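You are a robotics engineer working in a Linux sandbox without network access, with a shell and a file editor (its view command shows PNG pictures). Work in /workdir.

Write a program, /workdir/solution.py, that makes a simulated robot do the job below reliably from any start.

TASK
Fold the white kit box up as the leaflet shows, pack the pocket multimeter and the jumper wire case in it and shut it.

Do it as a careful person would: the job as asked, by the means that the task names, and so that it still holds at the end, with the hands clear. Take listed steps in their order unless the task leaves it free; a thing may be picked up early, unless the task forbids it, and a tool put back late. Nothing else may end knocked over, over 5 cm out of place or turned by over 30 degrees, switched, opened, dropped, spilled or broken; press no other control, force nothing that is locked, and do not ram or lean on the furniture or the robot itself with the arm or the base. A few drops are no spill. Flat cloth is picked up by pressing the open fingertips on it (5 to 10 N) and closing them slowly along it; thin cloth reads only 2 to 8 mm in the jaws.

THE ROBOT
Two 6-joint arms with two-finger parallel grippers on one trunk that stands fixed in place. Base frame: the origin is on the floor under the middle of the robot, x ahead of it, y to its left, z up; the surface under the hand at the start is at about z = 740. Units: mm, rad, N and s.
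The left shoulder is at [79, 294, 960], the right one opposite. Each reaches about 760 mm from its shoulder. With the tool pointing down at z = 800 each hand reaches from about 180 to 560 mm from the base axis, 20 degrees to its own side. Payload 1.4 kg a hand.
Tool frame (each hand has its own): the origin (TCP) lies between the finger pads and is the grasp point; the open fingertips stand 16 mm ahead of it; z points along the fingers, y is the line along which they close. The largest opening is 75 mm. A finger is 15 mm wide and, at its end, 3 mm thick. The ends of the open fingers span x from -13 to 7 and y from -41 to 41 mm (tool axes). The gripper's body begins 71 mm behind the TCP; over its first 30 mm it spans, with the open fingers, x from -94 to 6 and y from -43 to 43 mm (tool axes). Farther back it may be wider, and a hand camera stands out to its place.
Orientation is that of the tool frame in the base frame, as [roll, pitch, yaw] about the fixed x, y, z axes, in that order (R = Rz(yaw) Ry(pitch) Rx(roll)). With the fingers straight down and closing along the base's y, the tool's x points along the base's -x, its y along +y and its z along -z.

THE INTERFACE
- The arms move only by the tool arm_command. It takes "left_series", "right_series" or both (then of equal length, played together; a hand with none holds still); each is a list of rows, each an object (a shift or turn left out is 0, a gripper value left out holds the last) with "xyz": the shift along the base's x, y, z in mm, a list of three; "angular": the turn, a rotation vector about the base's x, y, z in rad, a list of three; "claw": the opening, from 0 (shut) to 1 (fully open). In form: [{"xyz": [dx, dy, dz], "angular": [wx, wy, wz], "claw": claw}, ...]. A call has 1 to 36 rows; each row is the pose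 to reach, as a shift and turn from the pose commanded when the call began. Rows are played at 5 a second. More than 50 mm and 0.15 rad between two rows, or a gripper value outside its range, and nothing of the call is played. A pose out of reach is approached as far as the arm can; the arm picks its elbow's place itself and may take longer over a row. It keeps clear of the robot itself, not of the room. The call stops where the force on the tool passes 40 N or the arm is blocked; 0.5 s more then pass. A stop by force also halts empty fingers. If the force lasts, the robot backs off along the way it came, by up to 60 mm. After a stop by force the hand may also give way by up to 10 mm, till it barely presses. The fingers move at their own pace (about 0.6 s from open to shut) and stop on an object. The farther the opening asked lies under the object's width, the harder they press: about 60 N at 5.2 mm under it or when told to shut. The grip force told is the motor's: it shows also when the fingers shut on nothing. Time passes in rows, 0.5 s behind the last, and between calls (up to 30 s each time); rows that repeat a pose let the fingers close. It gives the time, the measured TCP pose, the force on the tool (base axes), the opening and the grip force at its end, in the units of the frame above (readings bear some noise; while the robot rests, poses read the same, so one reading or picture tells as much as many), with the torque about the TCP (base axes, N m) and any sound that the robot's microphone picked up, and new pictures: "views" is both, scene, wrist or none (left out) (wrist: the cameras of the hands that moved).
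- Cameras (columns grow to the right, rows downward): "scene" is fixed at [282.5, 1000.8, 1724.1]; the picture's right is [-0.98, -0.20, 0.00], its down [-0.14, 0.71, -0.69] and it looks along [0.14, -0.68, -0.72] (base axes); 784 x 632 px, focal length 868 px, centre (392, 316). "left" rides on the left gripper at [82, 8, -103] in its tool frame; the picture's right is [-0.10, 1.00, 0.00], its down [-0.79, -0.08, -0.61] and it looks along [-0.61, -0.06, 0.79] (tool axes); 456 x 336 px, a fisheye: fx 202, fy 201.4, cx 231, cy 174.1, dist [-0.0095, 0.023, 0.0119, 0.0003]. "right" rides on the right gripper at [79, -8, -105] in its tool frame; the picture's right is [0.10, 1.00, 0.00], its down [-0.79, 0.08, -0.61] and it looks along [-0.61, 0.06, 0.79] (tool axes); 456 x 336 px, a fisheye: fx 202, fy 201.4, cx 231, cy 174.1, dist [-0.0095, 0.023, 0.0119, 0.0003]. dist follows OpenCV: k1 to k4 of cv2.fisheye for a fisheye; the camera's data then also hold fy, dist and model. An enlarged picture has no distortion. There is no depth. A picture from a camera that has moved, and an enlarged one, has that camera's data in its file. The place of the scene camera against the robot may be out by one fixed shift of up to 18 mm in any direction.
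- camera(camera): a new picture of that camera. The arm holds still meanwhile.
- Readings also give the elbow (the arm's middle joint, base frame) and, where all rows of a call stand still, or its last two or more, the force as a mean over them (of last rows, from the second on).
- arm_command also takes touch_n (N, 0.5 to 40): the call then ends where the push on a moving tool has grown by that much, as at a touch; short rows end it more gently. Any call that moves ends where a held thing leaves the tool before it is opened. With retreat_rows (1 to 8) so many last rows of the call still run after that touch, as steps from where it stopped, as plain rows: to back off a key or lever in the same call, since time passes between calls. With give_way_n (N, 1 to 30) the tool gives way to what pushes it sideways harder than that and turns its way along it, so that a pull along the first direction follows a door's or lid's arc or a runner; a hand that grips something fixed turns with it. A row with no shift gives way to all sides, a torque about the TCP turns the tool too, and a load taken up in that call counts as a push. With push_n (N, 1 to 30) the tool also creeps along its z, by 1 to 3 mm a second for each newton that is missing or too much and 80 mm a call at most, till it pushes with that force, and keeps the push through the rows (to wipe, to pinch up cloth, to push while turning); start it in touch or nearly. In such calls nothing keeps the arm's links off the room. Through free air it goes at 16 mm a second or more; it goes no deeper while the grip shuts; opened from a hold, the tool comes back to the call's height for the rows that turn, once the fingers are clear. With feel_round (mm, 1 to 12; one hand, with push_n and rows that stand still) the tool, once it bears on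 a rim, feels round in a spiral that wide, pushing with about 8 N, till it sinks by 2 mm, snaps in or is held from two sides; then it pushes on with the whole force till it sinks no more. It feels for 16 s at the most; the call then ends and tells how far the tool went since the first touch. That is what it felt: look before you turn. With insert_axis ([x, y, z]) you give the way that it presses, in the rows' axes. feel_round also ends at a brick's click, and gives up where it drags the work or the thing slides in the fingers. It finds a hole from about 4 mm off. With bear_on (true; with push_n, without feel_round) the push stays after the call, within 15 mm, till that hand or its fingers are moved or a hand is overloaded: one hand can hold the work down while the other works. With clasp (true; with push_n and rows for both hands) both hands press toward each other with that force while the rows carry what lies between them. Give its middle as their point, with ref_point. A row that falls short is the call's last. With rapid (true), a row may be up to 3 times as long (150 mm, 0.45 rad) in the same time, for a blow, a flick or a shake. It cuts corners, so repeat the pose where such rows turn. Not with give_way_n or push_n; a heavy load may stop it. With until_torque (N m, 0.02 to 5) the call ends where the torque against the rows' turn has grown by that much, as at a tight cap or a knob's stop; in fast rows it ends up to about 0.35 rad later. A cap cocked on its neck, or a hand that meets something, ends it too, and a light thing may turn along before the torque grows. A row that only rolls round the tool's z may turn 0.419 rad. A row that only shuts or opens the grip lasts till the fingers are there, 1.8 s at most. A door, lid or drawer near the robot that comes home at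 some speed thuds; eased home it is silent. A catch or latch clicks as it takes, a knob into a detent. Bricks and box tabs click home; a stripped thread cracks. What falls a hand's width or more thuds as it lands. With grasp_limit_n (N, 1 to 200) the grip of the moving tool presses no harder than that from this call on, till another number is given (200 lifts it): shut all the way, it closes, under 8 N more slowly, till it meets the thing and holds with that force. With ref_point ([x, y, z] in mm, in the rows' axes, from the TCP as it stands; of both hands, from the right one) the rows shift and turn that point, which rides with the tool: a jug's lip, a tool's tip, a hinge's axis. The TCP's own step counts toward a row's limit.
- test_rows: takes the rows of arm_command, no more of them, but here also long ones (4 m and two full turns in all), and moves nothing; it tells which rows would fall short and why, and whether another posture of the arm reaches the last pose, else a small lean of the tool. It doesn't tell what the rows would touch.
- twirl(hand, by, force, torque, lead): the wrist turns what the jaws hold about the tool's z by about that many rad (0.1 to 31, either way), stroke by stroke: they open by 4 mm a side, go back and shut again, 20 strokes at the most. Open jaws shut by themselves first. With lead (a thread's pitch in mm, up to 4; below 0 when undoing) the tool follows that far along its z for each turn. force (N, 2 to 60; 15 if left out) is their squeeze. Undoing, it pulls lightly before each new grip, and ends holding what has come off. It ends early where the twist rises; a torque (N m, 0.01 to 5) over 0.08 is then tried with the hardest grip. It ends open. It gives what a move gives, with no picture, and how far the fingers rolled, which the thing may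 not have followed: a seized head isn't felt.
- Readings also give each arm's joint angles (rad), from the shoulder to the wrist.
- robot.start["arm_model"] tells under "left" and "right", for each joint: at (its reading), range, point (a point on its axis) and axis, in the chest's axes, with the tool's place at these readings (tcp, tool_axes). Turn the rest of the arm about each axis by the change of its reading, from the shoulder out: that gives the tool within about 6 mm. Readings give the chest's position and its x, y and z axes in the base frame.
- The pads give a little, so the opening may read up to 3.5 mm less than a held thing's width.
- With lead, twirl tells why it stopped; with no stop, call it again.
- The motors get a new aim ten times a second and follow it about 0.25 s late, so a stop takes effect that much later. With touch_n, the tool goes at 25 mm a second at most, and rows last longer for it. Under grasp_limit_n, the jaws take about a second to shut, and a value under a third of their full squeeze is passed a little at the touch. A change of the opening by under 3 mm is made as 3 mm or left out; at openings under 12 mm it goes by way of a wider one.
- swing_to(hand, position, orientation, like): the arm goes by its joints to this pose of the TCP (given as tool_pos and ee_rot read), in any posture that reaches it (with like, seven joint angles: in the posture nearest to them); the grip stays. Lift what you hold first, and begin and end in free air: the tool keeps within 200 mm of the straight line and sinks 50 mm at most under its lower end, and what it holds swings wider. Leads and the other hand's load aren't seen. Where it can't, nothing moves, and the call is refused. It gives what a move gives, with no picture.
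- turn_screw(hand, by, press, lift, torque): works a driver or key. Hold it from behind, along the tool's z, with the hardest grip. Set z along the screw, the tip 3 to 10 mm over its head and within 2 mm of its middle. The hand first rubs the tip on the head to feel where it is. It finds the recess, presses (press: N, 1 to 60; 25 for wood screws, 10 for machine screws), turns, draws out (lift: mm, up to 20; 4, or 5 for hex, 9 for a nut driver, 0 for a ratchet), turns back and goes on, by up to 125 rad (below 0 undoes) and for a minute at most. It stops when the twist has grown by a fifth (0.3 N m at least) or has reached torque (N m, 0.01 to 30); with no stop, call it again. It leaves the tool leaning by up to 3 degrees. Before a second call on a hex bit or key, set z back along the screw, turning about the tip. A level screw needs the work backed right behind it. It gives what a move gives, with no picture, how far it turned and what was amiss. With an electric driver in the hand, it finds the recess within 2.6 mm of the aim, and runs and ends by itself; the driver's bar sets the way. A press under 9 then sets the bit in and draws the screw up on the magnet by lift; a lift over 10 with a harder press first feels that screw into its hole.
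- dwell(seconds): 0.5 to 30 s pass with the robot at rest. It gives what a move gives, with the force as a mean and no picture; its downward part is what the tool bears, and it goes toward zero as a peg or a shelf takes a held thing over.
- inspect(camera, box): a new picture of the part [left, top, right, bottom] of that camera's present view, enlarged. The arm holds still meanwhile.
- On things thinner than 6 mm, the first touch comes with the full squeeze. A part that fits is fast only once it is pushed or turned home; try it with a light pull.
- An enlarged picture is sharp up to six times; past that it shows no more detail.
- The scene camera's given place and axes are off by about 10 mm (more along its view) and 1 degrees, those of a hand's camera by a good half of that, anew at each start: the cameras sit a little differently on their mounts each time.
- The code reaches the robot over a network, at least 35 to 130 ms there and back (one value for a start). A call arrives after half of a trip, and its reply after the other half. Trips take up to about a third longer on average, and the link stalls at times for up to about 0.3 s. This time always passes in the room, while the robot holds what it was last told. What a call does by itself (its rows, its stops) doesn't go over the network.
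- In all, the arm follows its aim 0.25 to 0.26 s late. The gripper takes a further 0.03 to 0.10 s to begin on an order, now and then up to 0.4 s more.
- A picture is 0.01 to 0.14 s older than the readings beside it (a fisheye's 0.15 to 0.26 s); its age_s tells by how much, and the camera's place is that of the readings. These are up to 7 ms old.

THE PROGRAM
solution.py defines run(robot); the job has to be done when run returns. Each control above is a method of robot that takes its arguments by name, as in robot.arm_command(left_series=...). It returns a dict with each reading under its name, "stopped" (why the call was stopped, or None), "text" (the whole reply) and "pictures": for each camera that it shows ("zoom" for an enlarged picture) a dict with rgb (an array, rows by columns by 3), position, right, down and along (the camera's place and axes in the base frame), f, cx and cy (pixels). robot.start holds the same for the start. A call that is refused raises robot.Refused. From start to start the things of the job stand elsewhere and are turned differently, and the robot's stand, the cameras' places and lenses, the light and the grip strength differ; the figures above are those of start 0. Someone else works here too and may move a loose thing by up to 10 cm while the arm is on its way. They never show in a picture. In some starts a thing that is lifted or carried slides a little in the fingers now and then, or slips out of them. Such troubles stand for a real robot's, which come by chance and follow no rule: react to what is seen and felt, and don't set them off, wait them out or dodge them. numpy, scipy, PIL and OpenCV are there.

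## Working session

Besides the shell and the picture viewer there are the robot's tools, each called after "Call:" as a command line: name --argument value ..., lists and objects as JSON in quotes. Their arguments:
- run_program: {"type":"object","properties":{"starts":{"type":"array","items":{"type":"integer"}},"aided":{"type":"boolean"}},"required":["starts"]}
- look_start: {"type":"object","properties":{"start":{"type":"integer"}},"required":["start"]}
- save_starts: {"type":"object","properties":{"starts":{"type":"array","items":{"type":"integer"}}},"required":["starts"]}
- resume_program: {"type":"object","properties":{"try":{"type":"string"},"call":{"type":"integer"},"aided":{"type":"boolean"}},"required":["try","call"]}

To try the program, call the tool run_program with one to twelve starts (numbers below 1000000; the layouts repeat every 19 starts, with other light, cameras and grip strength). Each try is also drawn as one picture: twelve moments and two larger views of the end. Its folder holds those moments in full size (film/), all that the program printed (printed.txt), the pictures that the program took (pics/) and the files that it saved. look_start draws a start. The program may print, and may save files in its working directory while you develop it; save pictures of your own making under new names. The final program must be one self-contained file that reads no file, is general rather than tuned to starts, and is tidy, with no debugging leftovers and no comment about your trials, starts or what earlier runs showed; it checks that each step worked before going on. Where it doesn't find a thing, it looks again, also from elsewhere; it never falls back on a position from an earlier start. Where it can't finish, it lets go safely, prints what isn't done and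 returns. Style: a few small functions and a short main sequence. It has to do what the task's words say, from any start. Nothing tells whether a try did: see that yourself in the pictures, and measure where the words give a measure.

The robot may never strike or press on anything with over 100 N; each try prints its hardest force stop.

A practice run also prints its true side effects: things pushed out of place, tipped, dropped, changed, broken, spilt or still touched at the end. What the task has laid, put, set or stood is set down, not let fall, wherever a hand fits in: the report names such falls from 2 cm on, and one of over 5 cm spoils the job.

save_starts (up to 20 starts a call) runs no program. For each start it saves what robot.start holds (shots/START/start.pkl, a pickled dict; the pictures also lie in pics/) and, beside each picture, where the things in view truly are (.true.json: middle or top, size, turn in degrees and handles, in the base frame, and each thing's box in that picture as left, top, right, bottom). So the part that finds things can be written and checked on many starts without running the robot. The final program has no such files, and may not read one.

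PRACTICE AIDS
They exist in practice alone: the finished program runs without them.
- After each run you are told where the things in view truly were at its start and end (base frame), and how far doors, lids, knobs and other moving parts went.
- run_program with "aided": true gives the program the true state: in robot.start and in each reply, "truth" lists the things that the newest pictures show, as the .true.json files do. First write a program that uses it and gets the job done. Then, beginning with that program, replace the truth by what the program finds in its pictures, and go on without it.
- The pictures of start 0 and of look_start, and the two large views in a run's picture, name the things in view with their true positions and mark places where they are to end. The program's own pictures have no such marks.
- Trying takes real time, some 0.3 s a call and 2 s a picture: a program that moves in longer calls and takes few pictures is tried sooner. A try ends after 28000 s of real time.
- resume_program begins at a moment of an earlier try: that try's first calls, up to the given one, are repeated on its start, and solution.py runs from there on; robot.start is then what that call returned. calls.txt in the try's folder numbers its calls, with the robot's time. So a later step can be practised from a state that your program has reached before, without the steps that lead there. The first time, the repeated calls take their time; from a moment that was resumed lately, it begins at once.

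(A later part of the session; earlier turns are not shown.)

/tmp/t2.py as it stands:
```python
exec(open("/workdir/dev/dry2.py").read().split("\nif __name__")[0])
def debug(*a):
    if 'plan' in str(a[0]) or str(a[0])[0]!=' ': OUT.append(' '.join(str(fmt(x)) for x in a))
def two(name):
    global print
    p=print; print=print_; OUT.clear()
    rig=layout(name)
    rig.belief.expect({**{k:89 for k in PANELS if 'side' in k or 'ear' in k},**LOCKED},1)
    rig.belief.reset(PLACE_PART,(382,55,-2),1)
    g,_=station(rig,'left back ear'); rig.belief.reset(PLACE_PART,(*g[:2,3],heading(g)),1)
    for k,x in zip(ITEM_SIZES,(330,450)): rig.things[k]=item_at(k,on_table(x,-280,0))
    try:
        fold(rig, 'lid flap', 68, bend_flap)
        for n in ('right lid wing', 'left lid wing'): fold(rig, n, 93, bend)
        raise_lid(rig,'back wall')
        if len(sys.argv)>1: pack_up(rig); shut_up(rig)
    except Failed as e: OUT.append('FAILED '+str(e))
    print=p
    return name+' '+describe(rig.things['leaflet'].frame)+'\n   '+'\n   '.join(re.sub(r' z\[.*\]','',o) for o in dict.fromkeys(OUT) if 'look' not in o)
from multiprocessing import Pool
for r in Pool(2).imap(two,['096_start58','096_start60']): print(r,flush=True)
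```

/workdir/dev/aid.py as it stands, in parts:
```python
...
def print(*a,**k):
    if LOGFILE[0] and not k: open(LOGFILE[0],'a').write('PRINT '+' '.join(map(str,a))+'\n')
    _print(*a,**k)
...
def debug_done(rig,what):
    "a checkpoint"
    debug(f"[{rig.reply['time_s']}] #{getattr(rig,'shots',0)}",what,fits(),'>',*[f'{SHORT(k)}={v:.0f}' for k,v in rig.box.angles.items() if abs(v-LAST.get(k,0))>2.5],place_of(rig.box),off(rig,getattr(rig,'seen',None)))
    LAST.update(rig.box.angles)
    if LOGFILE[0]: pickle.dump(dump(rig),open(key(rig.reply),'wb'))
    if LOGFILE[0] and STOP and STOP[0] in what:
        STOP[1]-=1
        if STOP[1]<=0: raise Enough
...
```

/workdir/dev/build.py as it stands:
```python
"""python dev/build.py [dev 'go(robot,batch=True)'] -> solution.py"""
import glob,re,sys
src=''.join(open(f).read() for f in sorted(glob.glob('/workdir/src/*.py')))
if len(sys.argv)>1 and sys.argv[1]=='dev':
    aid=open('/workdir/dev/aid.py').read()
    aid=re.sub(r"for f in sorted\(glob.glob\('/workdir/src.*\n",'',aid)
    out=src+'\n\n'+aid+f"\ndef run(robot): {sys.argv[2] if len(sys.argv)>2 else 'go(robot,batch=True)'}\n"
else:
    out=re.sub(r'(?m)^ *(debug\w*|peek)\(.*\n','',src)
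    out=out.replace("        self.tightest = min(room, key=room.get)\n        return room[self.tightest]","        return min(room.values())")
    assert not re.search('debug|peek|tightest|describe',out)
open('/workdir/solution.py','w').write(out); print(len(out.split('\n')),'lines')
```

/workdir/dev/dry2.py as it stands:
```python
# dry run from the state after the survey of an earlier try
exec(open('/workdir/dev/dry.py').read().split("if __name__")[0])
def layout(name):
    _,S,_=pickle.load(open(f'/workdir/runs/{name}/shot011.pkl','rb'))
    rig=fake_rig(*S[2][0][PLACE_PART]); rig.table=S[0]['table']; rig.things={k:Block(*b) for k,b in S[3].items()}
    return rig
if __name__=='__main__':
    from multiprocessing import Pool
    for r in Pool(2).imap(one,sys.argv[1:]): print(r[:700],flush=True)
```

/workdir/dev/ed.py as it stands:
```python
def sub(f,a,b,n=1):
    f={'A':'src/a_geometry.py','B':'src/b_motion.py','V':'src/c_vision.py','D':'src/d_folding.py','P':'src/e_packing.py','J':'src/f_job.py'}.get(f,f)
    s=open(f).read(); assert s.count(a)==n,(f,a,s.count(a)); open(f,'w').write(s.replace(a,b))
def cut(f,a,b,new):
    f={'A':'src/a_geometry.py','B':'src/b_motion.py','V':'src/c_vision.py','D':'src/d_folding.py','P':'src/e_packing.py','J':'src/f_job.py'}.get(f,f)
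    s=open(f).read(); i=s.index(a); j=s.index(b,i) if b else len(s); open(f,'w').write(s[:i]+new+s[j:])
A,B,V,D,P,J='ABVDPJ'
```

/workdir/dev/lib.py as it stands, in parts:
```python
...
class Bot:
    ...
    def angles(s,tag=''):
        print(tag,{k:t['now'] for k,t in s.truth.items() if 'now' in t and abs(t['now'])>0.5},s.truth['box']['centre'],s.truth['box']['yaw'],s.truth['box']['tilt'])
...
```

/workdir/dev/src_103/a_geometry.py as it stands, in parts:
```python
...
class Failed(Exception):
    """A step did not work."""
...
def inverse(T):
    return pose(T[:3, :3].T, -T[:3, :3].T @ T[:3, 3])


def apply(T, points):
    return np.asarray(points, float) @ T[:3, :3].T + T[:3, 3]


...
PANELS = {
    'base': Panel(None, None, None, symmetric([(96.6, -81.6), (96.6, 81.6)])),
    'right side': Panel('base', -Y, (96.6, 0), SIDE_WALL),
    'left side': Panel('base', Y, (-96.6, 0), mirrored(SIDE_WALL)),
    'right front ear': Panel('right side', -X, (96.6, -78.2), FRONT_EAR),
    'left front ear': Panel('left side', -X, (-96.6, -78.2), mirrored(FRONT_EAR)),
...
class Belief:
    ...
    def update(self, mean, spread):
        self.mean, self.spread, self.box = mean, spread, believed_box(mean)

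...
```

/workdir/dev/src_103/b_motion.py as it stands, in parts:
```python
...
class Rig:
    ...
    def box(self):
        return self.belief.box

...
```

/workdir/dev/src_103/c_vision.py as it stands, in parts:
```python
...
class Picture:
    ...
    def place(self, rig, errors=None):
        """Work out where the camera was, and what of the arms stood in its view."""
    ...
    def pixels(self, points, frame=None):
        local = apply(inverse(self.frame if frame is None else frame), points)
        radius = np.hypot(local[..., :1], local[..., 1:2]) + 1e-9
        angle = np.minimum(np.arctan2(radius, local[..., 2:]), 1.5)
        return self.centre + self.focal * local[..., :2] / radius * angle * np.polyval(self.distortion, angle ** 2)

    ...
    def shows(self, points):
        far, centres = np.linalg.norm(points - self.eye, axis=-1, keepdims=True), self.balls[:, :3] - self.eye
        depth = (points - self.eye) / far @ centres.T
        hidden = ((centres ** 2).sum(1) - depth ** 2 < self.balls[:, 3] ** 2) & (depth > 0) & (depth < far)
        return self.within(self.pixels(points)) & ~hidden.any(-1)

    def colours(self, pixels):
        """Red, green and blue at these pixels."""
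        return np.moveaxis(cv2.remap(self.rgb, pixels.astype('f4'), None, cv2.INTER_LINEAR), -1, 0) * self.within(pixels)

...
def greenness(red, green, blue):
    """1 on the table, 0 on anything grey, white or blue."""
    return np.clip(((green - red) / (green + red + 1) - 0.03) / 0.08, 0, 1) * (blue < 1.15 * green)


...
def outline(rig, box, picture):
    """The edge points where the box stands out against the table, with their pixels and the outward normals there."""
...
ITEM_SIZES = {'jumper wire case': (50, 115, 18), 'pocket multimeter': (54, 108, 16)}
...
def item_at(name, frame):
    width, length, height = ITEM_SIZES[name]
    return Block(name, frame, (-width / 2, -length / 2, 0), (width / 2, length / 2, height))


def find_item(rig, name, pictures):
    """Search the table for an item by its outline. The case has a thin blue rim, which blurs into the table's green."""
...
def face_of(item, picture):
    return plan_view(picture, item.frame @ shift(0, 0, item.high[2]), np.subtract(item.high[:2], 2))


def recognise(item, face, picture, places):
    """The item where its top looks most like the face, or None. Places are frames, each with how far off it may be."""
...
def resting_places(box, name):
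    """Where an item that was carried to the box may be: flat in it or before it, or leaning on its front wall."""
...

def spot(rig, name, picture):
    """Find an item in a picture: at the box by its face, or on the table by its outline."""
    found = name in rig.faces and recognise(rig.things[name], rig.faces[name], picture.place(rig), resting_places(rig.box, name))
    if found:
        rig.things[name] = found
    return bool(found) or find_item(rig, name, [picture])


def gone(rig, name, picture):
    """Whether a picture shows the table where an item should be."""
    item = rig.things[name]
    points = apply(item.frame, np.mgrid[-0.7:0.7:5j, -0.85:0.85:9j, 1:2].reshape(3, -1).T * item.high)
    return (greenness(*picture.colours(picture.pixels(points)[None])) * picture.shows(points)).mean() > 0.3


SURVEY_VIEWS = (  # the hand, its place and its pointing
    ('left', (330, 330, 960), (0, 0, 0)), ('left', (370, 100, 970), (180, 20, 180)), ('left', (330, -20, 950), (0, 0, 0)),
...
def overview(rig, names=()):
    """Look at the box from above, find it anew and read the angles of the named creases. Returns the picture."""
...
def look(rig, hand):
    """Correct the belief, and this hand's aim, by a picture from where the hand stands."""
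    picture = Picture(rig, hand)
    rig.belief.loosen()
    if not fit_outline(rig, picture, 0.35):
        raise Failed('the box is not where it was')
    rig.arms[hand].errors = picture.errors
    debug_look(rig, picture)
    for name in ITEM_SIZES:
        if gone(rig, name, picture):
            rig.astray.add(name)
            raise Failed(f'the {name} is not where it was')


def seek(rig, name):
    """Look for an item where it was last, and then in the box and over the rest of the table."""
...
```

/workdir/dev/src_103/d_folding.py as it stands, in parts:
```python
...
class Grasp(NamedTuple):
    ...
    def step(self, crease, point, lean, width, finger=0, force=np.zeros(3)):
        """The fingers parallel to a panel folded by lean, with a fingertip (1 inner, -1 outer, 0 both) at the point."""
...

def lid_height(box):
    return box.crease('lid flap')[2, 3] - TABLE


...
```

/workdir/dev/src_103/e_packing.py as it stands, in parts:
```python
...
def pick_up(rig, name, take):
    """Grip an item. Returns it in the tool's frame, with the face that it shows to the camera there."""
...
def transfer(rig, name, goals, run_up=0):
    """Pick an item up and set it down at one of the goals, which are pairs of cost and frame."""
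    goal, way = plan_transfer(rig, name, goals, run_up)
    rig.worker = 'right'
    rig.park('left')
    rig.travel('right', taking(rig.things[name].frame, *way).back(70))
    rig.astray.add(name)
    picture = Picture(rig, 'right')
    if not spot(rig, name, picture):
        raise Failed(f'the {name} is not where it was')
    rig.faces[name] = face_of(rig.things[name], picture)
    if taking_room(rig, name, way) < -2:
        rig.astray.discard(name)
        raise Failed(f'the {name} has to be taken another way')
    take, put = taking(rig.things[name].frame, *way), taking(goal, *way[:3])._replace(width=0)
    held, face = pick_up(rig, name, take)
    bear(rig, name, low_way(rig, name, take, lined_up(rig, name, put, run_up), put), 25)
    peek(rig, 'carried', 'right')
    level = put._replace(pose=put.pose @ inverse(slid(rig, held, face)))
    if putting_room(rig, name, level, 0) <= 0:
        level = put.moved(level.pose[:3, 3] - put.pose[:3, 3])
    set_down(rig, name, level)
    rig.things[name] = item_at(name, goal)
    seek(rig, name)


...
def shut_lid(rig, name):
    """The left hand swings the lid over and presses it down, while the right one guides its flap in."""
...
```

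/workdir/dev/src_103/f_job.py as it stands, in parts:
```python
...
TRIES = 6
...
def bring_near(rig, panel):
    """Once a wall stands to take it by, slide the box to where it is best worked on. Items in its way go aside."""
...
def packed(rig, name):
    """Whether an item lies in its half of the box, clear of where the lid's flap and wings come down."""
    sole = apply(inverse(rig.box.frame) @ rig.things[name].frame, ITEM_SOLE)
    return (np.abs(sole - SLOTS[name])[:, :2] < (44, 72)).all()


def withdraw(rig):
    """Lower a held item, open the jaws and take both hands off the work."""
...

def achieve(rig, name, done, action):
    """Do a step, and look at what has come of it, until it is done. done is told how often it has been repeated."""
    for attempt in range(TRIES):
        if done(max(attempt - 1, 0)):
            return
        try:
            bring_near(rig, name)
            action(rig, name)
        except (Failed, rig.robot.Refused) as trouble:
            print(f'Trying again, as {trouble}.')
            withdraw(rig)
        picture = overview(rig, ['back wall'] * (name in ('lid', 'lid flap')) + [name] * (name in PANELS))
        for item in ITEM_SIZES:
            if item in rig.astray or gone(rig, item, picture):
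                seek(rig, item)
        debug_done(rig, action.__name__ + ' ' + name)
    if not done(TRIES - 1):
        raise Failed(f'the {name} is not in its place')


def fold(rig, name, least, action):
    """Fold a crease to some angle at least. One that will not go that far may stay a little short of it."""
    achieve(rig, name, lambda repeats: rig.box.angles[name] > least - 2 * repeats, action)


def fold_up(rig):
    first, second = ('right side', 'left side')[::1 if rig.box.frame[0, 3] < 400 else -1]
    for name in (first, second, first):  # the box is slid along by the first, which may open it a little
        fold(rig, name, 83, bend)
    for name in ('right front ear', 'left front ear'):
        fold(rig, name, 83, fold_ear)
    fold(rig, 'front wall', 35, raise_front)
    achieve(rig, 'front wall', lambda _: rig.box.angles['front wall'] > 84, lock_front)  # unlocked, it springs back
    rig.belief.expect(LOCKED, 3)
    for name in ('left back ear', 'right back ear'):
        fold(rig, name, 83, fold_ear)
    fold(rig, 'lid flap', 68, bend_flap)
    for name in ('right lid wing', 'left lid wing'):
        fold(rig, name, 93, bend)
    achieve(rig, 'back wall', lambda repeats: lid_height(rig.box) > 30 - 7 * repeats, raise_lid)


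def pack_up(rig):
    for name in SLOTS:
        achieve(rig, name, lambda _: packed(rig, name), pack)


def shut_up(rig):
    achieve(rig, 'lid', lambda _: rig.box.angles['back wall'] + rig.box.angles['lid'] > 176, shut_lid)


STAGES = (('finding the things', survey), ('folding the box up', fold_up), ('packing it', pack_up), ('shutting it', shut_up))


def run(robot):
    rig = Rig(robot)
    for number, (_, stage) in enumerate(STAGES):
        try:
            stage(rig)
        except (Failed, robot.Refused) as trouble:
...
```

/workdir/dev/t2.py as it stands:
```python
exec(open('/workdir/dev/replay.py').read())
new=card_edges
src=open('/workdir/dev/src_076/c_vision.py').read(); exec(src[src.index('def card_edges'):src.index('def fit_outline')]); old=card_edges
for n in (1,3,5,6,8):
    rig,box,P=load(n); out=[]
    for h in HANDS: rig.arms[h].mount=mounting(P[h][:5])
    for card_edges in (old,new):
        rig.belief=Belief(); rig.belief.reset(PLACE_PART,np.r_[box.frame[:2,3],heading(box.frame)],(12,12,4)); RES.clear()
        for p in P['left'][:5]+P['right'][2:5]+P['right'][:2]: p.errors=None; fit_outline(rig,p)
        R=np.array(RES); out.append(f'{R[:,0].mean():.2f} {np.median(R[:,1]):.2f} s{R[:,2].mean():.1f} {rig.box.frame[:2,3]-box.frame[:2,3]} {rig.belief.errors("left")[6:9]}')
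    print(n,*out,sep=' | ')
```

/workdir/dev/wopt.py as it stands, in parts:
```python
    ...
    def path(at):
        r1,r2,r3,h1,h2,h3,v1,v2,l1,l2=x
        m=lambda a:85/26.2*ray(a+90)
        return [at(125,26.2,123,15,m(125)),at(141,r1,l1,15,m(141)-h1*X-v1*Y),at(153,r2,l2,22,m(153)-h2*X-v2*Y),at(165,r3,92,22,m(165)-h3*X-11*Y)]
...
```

```bash
cd /workdir; python - <<'E'
import sys; sys.path.insert(0,'dev')
from ed import *
cut(D,"\n\ndef lid_height(box)",None,"")
sub(J,"    achieve(rig, 'back wall', lambda repeats: lid_height(rig.box) > 30 - 7 * repeats, raise_lid)\n","")
cut(V,"def spot(rig","SURVEY_VIEWS",'''def gone(item, picture):
    """Whether a picture shows the table where an item should be."""
    points = apply(item.frame, np.mgrid[-0.7:0.7:5j, -0.85:0.85:9j, 1:2].reshape(3, -1).T * item.high)
    return (greenness(*picture.colours(picture.pixels(points)[None])) * picture.shows(points)).mean() > 0.3


def spot(rig, name, picture):
    """Find an item in a picture: at the box by its face, or on the table by its outline."""
    found = name in rig.faces and recognise(rig.things[name], rig.faces[name], picture.place(rig), resting_places(rig.box, name))
    if found and not gone(found, picture):
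        rig.things[name] = found
        return True
    return find_item(rig, name, [picture])


''')
sub(V,"if gone(rig, name, picture):","if gone(rig.things[name], picture):")
sub(P,"    rig.faces[name] = face_of(rig.things[name], picture)\n","")
sub(P,"    held, face = pick_up(rig, name, take)\n","    held, face = pick_up(rig, name, take)\n    rig.faces[name] = face_of(rig.things[name], picture)  # the grip has shown that this is the item\n")
cut(J,"def achieve(","def fold(rig",'''def review(rig, name, inside):
    """Look at the box and the items after a step. Those inside, given in the box's frame, have gone along with it."""
    picture = overview(rig, ['back wall'] * (name in ('lid', 'lid flap')) + [name] * (name in PANELS))
    rig.things.update({item: item_at(item, rig.box.frame @ frame) for item, frame in inside.items()})
    for item in ITEM_SIZES:
        if item in rig.astray or gone(rig.things[item], picture):
            seek(rig, item)


def achieve(rig, name, done, action):
    """Do a step, and look at what has come of it, until it is done. done is told how often it has been repeated."""
    for attempt in range(TRIES):
        if done(max(attempt - 1, 0)):
            return
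        inside = {item: inverse(rig.box.frame) @ rig.things[item].frame for item in ITEM_SIZES if packed(rig, item)}
        try:
            bring_near(rig, name)
            action(rig, name)
        except (Failed, rig.robot.Refused) as trouble:
            print(f'Trying again, as {trouble}.')
            withdraw(rig)
        review(rig, name, inside)
        debug_done(rig, action.__name__ + ' ' + name)
    if not done(TRIES - 1):
        raise Failed(f'the {name} is not in its place')


''')
cut(J,"def shut_up(","STAGES =",'''def shut_up(rig):
    def is_shut(_):
        """Whether the lid is down. While it is not, both items must be in the box."""
        shut = rig.box.angles['back wall'] + rig.box.angles['lid'] > 176
        if not shut:
            pack_up(rig)
        return shut

    achieve(rig, 'lid', is_shut, shut_lid)


''')
E
tail -c 300 src/d_folding.py; grep -n "gone(" src/*.py dev/aid.py
```

```text
, pace=20)


LOCKED = {'front wall': 89, 'wall top': 80, 'inner wall': 99}


def lock_front(rig, name):
    rig.clicks = 0
    roll_over(rig)
    try:
        prop(rig)
        press_home(rig)
    finally:
        rig.belief.expect(LOCKED if rig.clicks else rolled(50, 104), 5 if rig.clicks else 10)
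src/c_vision.py:375:def gone(item, picture):
src/c_vision.py:384:    if found and not gone(found, picture):
src/c_vision.py:461:        if gone(rig.things[name], picture):
src/f_job.py:102:        if item in rig.astray or gone(rig.things[item], picture):
```

```bash
cd /workdir; python - <<'E'
import sys; sys.path.insert(0,'dev')
from ed import *
cut(J,"def shut_up(","STAGES =",'''def shut_packed(rig, name):
    """Shut the lid, but only on both items: one that has got out of its place is packed anew."""
    pack_up(rig)
    shut_lid(rig, name)


def shut_up(rig):
    achieve(rig, 'lid', lambda _: rig.box.angles['back wall'] + rig.box.angles['lid'] > 176, shut_packed)


''')
E
sed -i "s/raise_lid(rig,'back wall')/pass/" /tmp/t2.py; OMP_NUM_THREADS=1 python /tmp/t2.py all | tail -14; sed -n 1,60p dev/dry.py
```

```text
    plan raise the lid flap lid flap left 0 0 -1 24 6 25.0 strain
    plan hold the box 22.8 stand
    plan bend the flap left 0 15 -1 25.0 strain
    plan raise the right lid wing right lid wing left 65 0 -1 24 6 25.0 strain
    plan bend the right lid wing left 65 0 -1 22.8 joints
    plan move the box . left side left 0 0 1 25.0 strain
   carried 402,55,-8.0
    plan raise the left lid wing left lid wing left -65 0 -1 24 6 25.0 strain
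    plan hold the box 18.8 strain
    plan bend the left lid wing left -65 0 -1 25.0 strain
   carried 382,55,-2.0
    plan carry the pocket multimeter @424,58,-2 1 15 0 0 19.2 right side
    plan carry the jumper wire case @340,60,-2 1 0 0 0 12.8 pocket multimeter
    plan shut the lid 30 90 0 -90 40 25 22.7 jumper wire case
exec(open('/workdir/dev/fake.py').read())
OUT=[]
def debug(*a):
    if str(a[0])[0]!=' ': OUT.append(' '.join(str(fmt(x)) for x in a))
def print_(*a): OUT.append(' '.join(a))
def debug_done(rig,what):
    if what=='carried': OUT.append('carried '+place_of(rig.box))
    if 'aside' in what: OUT.append(what+describe(rig.things[what[6:]].frame))
def one(n):
    global print
    p=print; print=print_; OUT.clear(); t=time.time(); rig=layout(n)
    try: job(rig)
    except Failed as e: OUT.append('FAILED '+str(e))
    print=p
    return f'{n} ({time.time()-t:.0f}s): '+'; '.join(list(dict.fromkeys(OUT)))
if __name__=='__main__':
    from multiprocessing import Pool
    for r in Pool(2).imap(one,eval(sys.argv[1])): print(r[:600],flush=True)
```

```bash
cd /workdir; cp -r src dev/src_105; python dev/build.py dev 'go(robot,batch=True)'
```

```text
2264 lines
```

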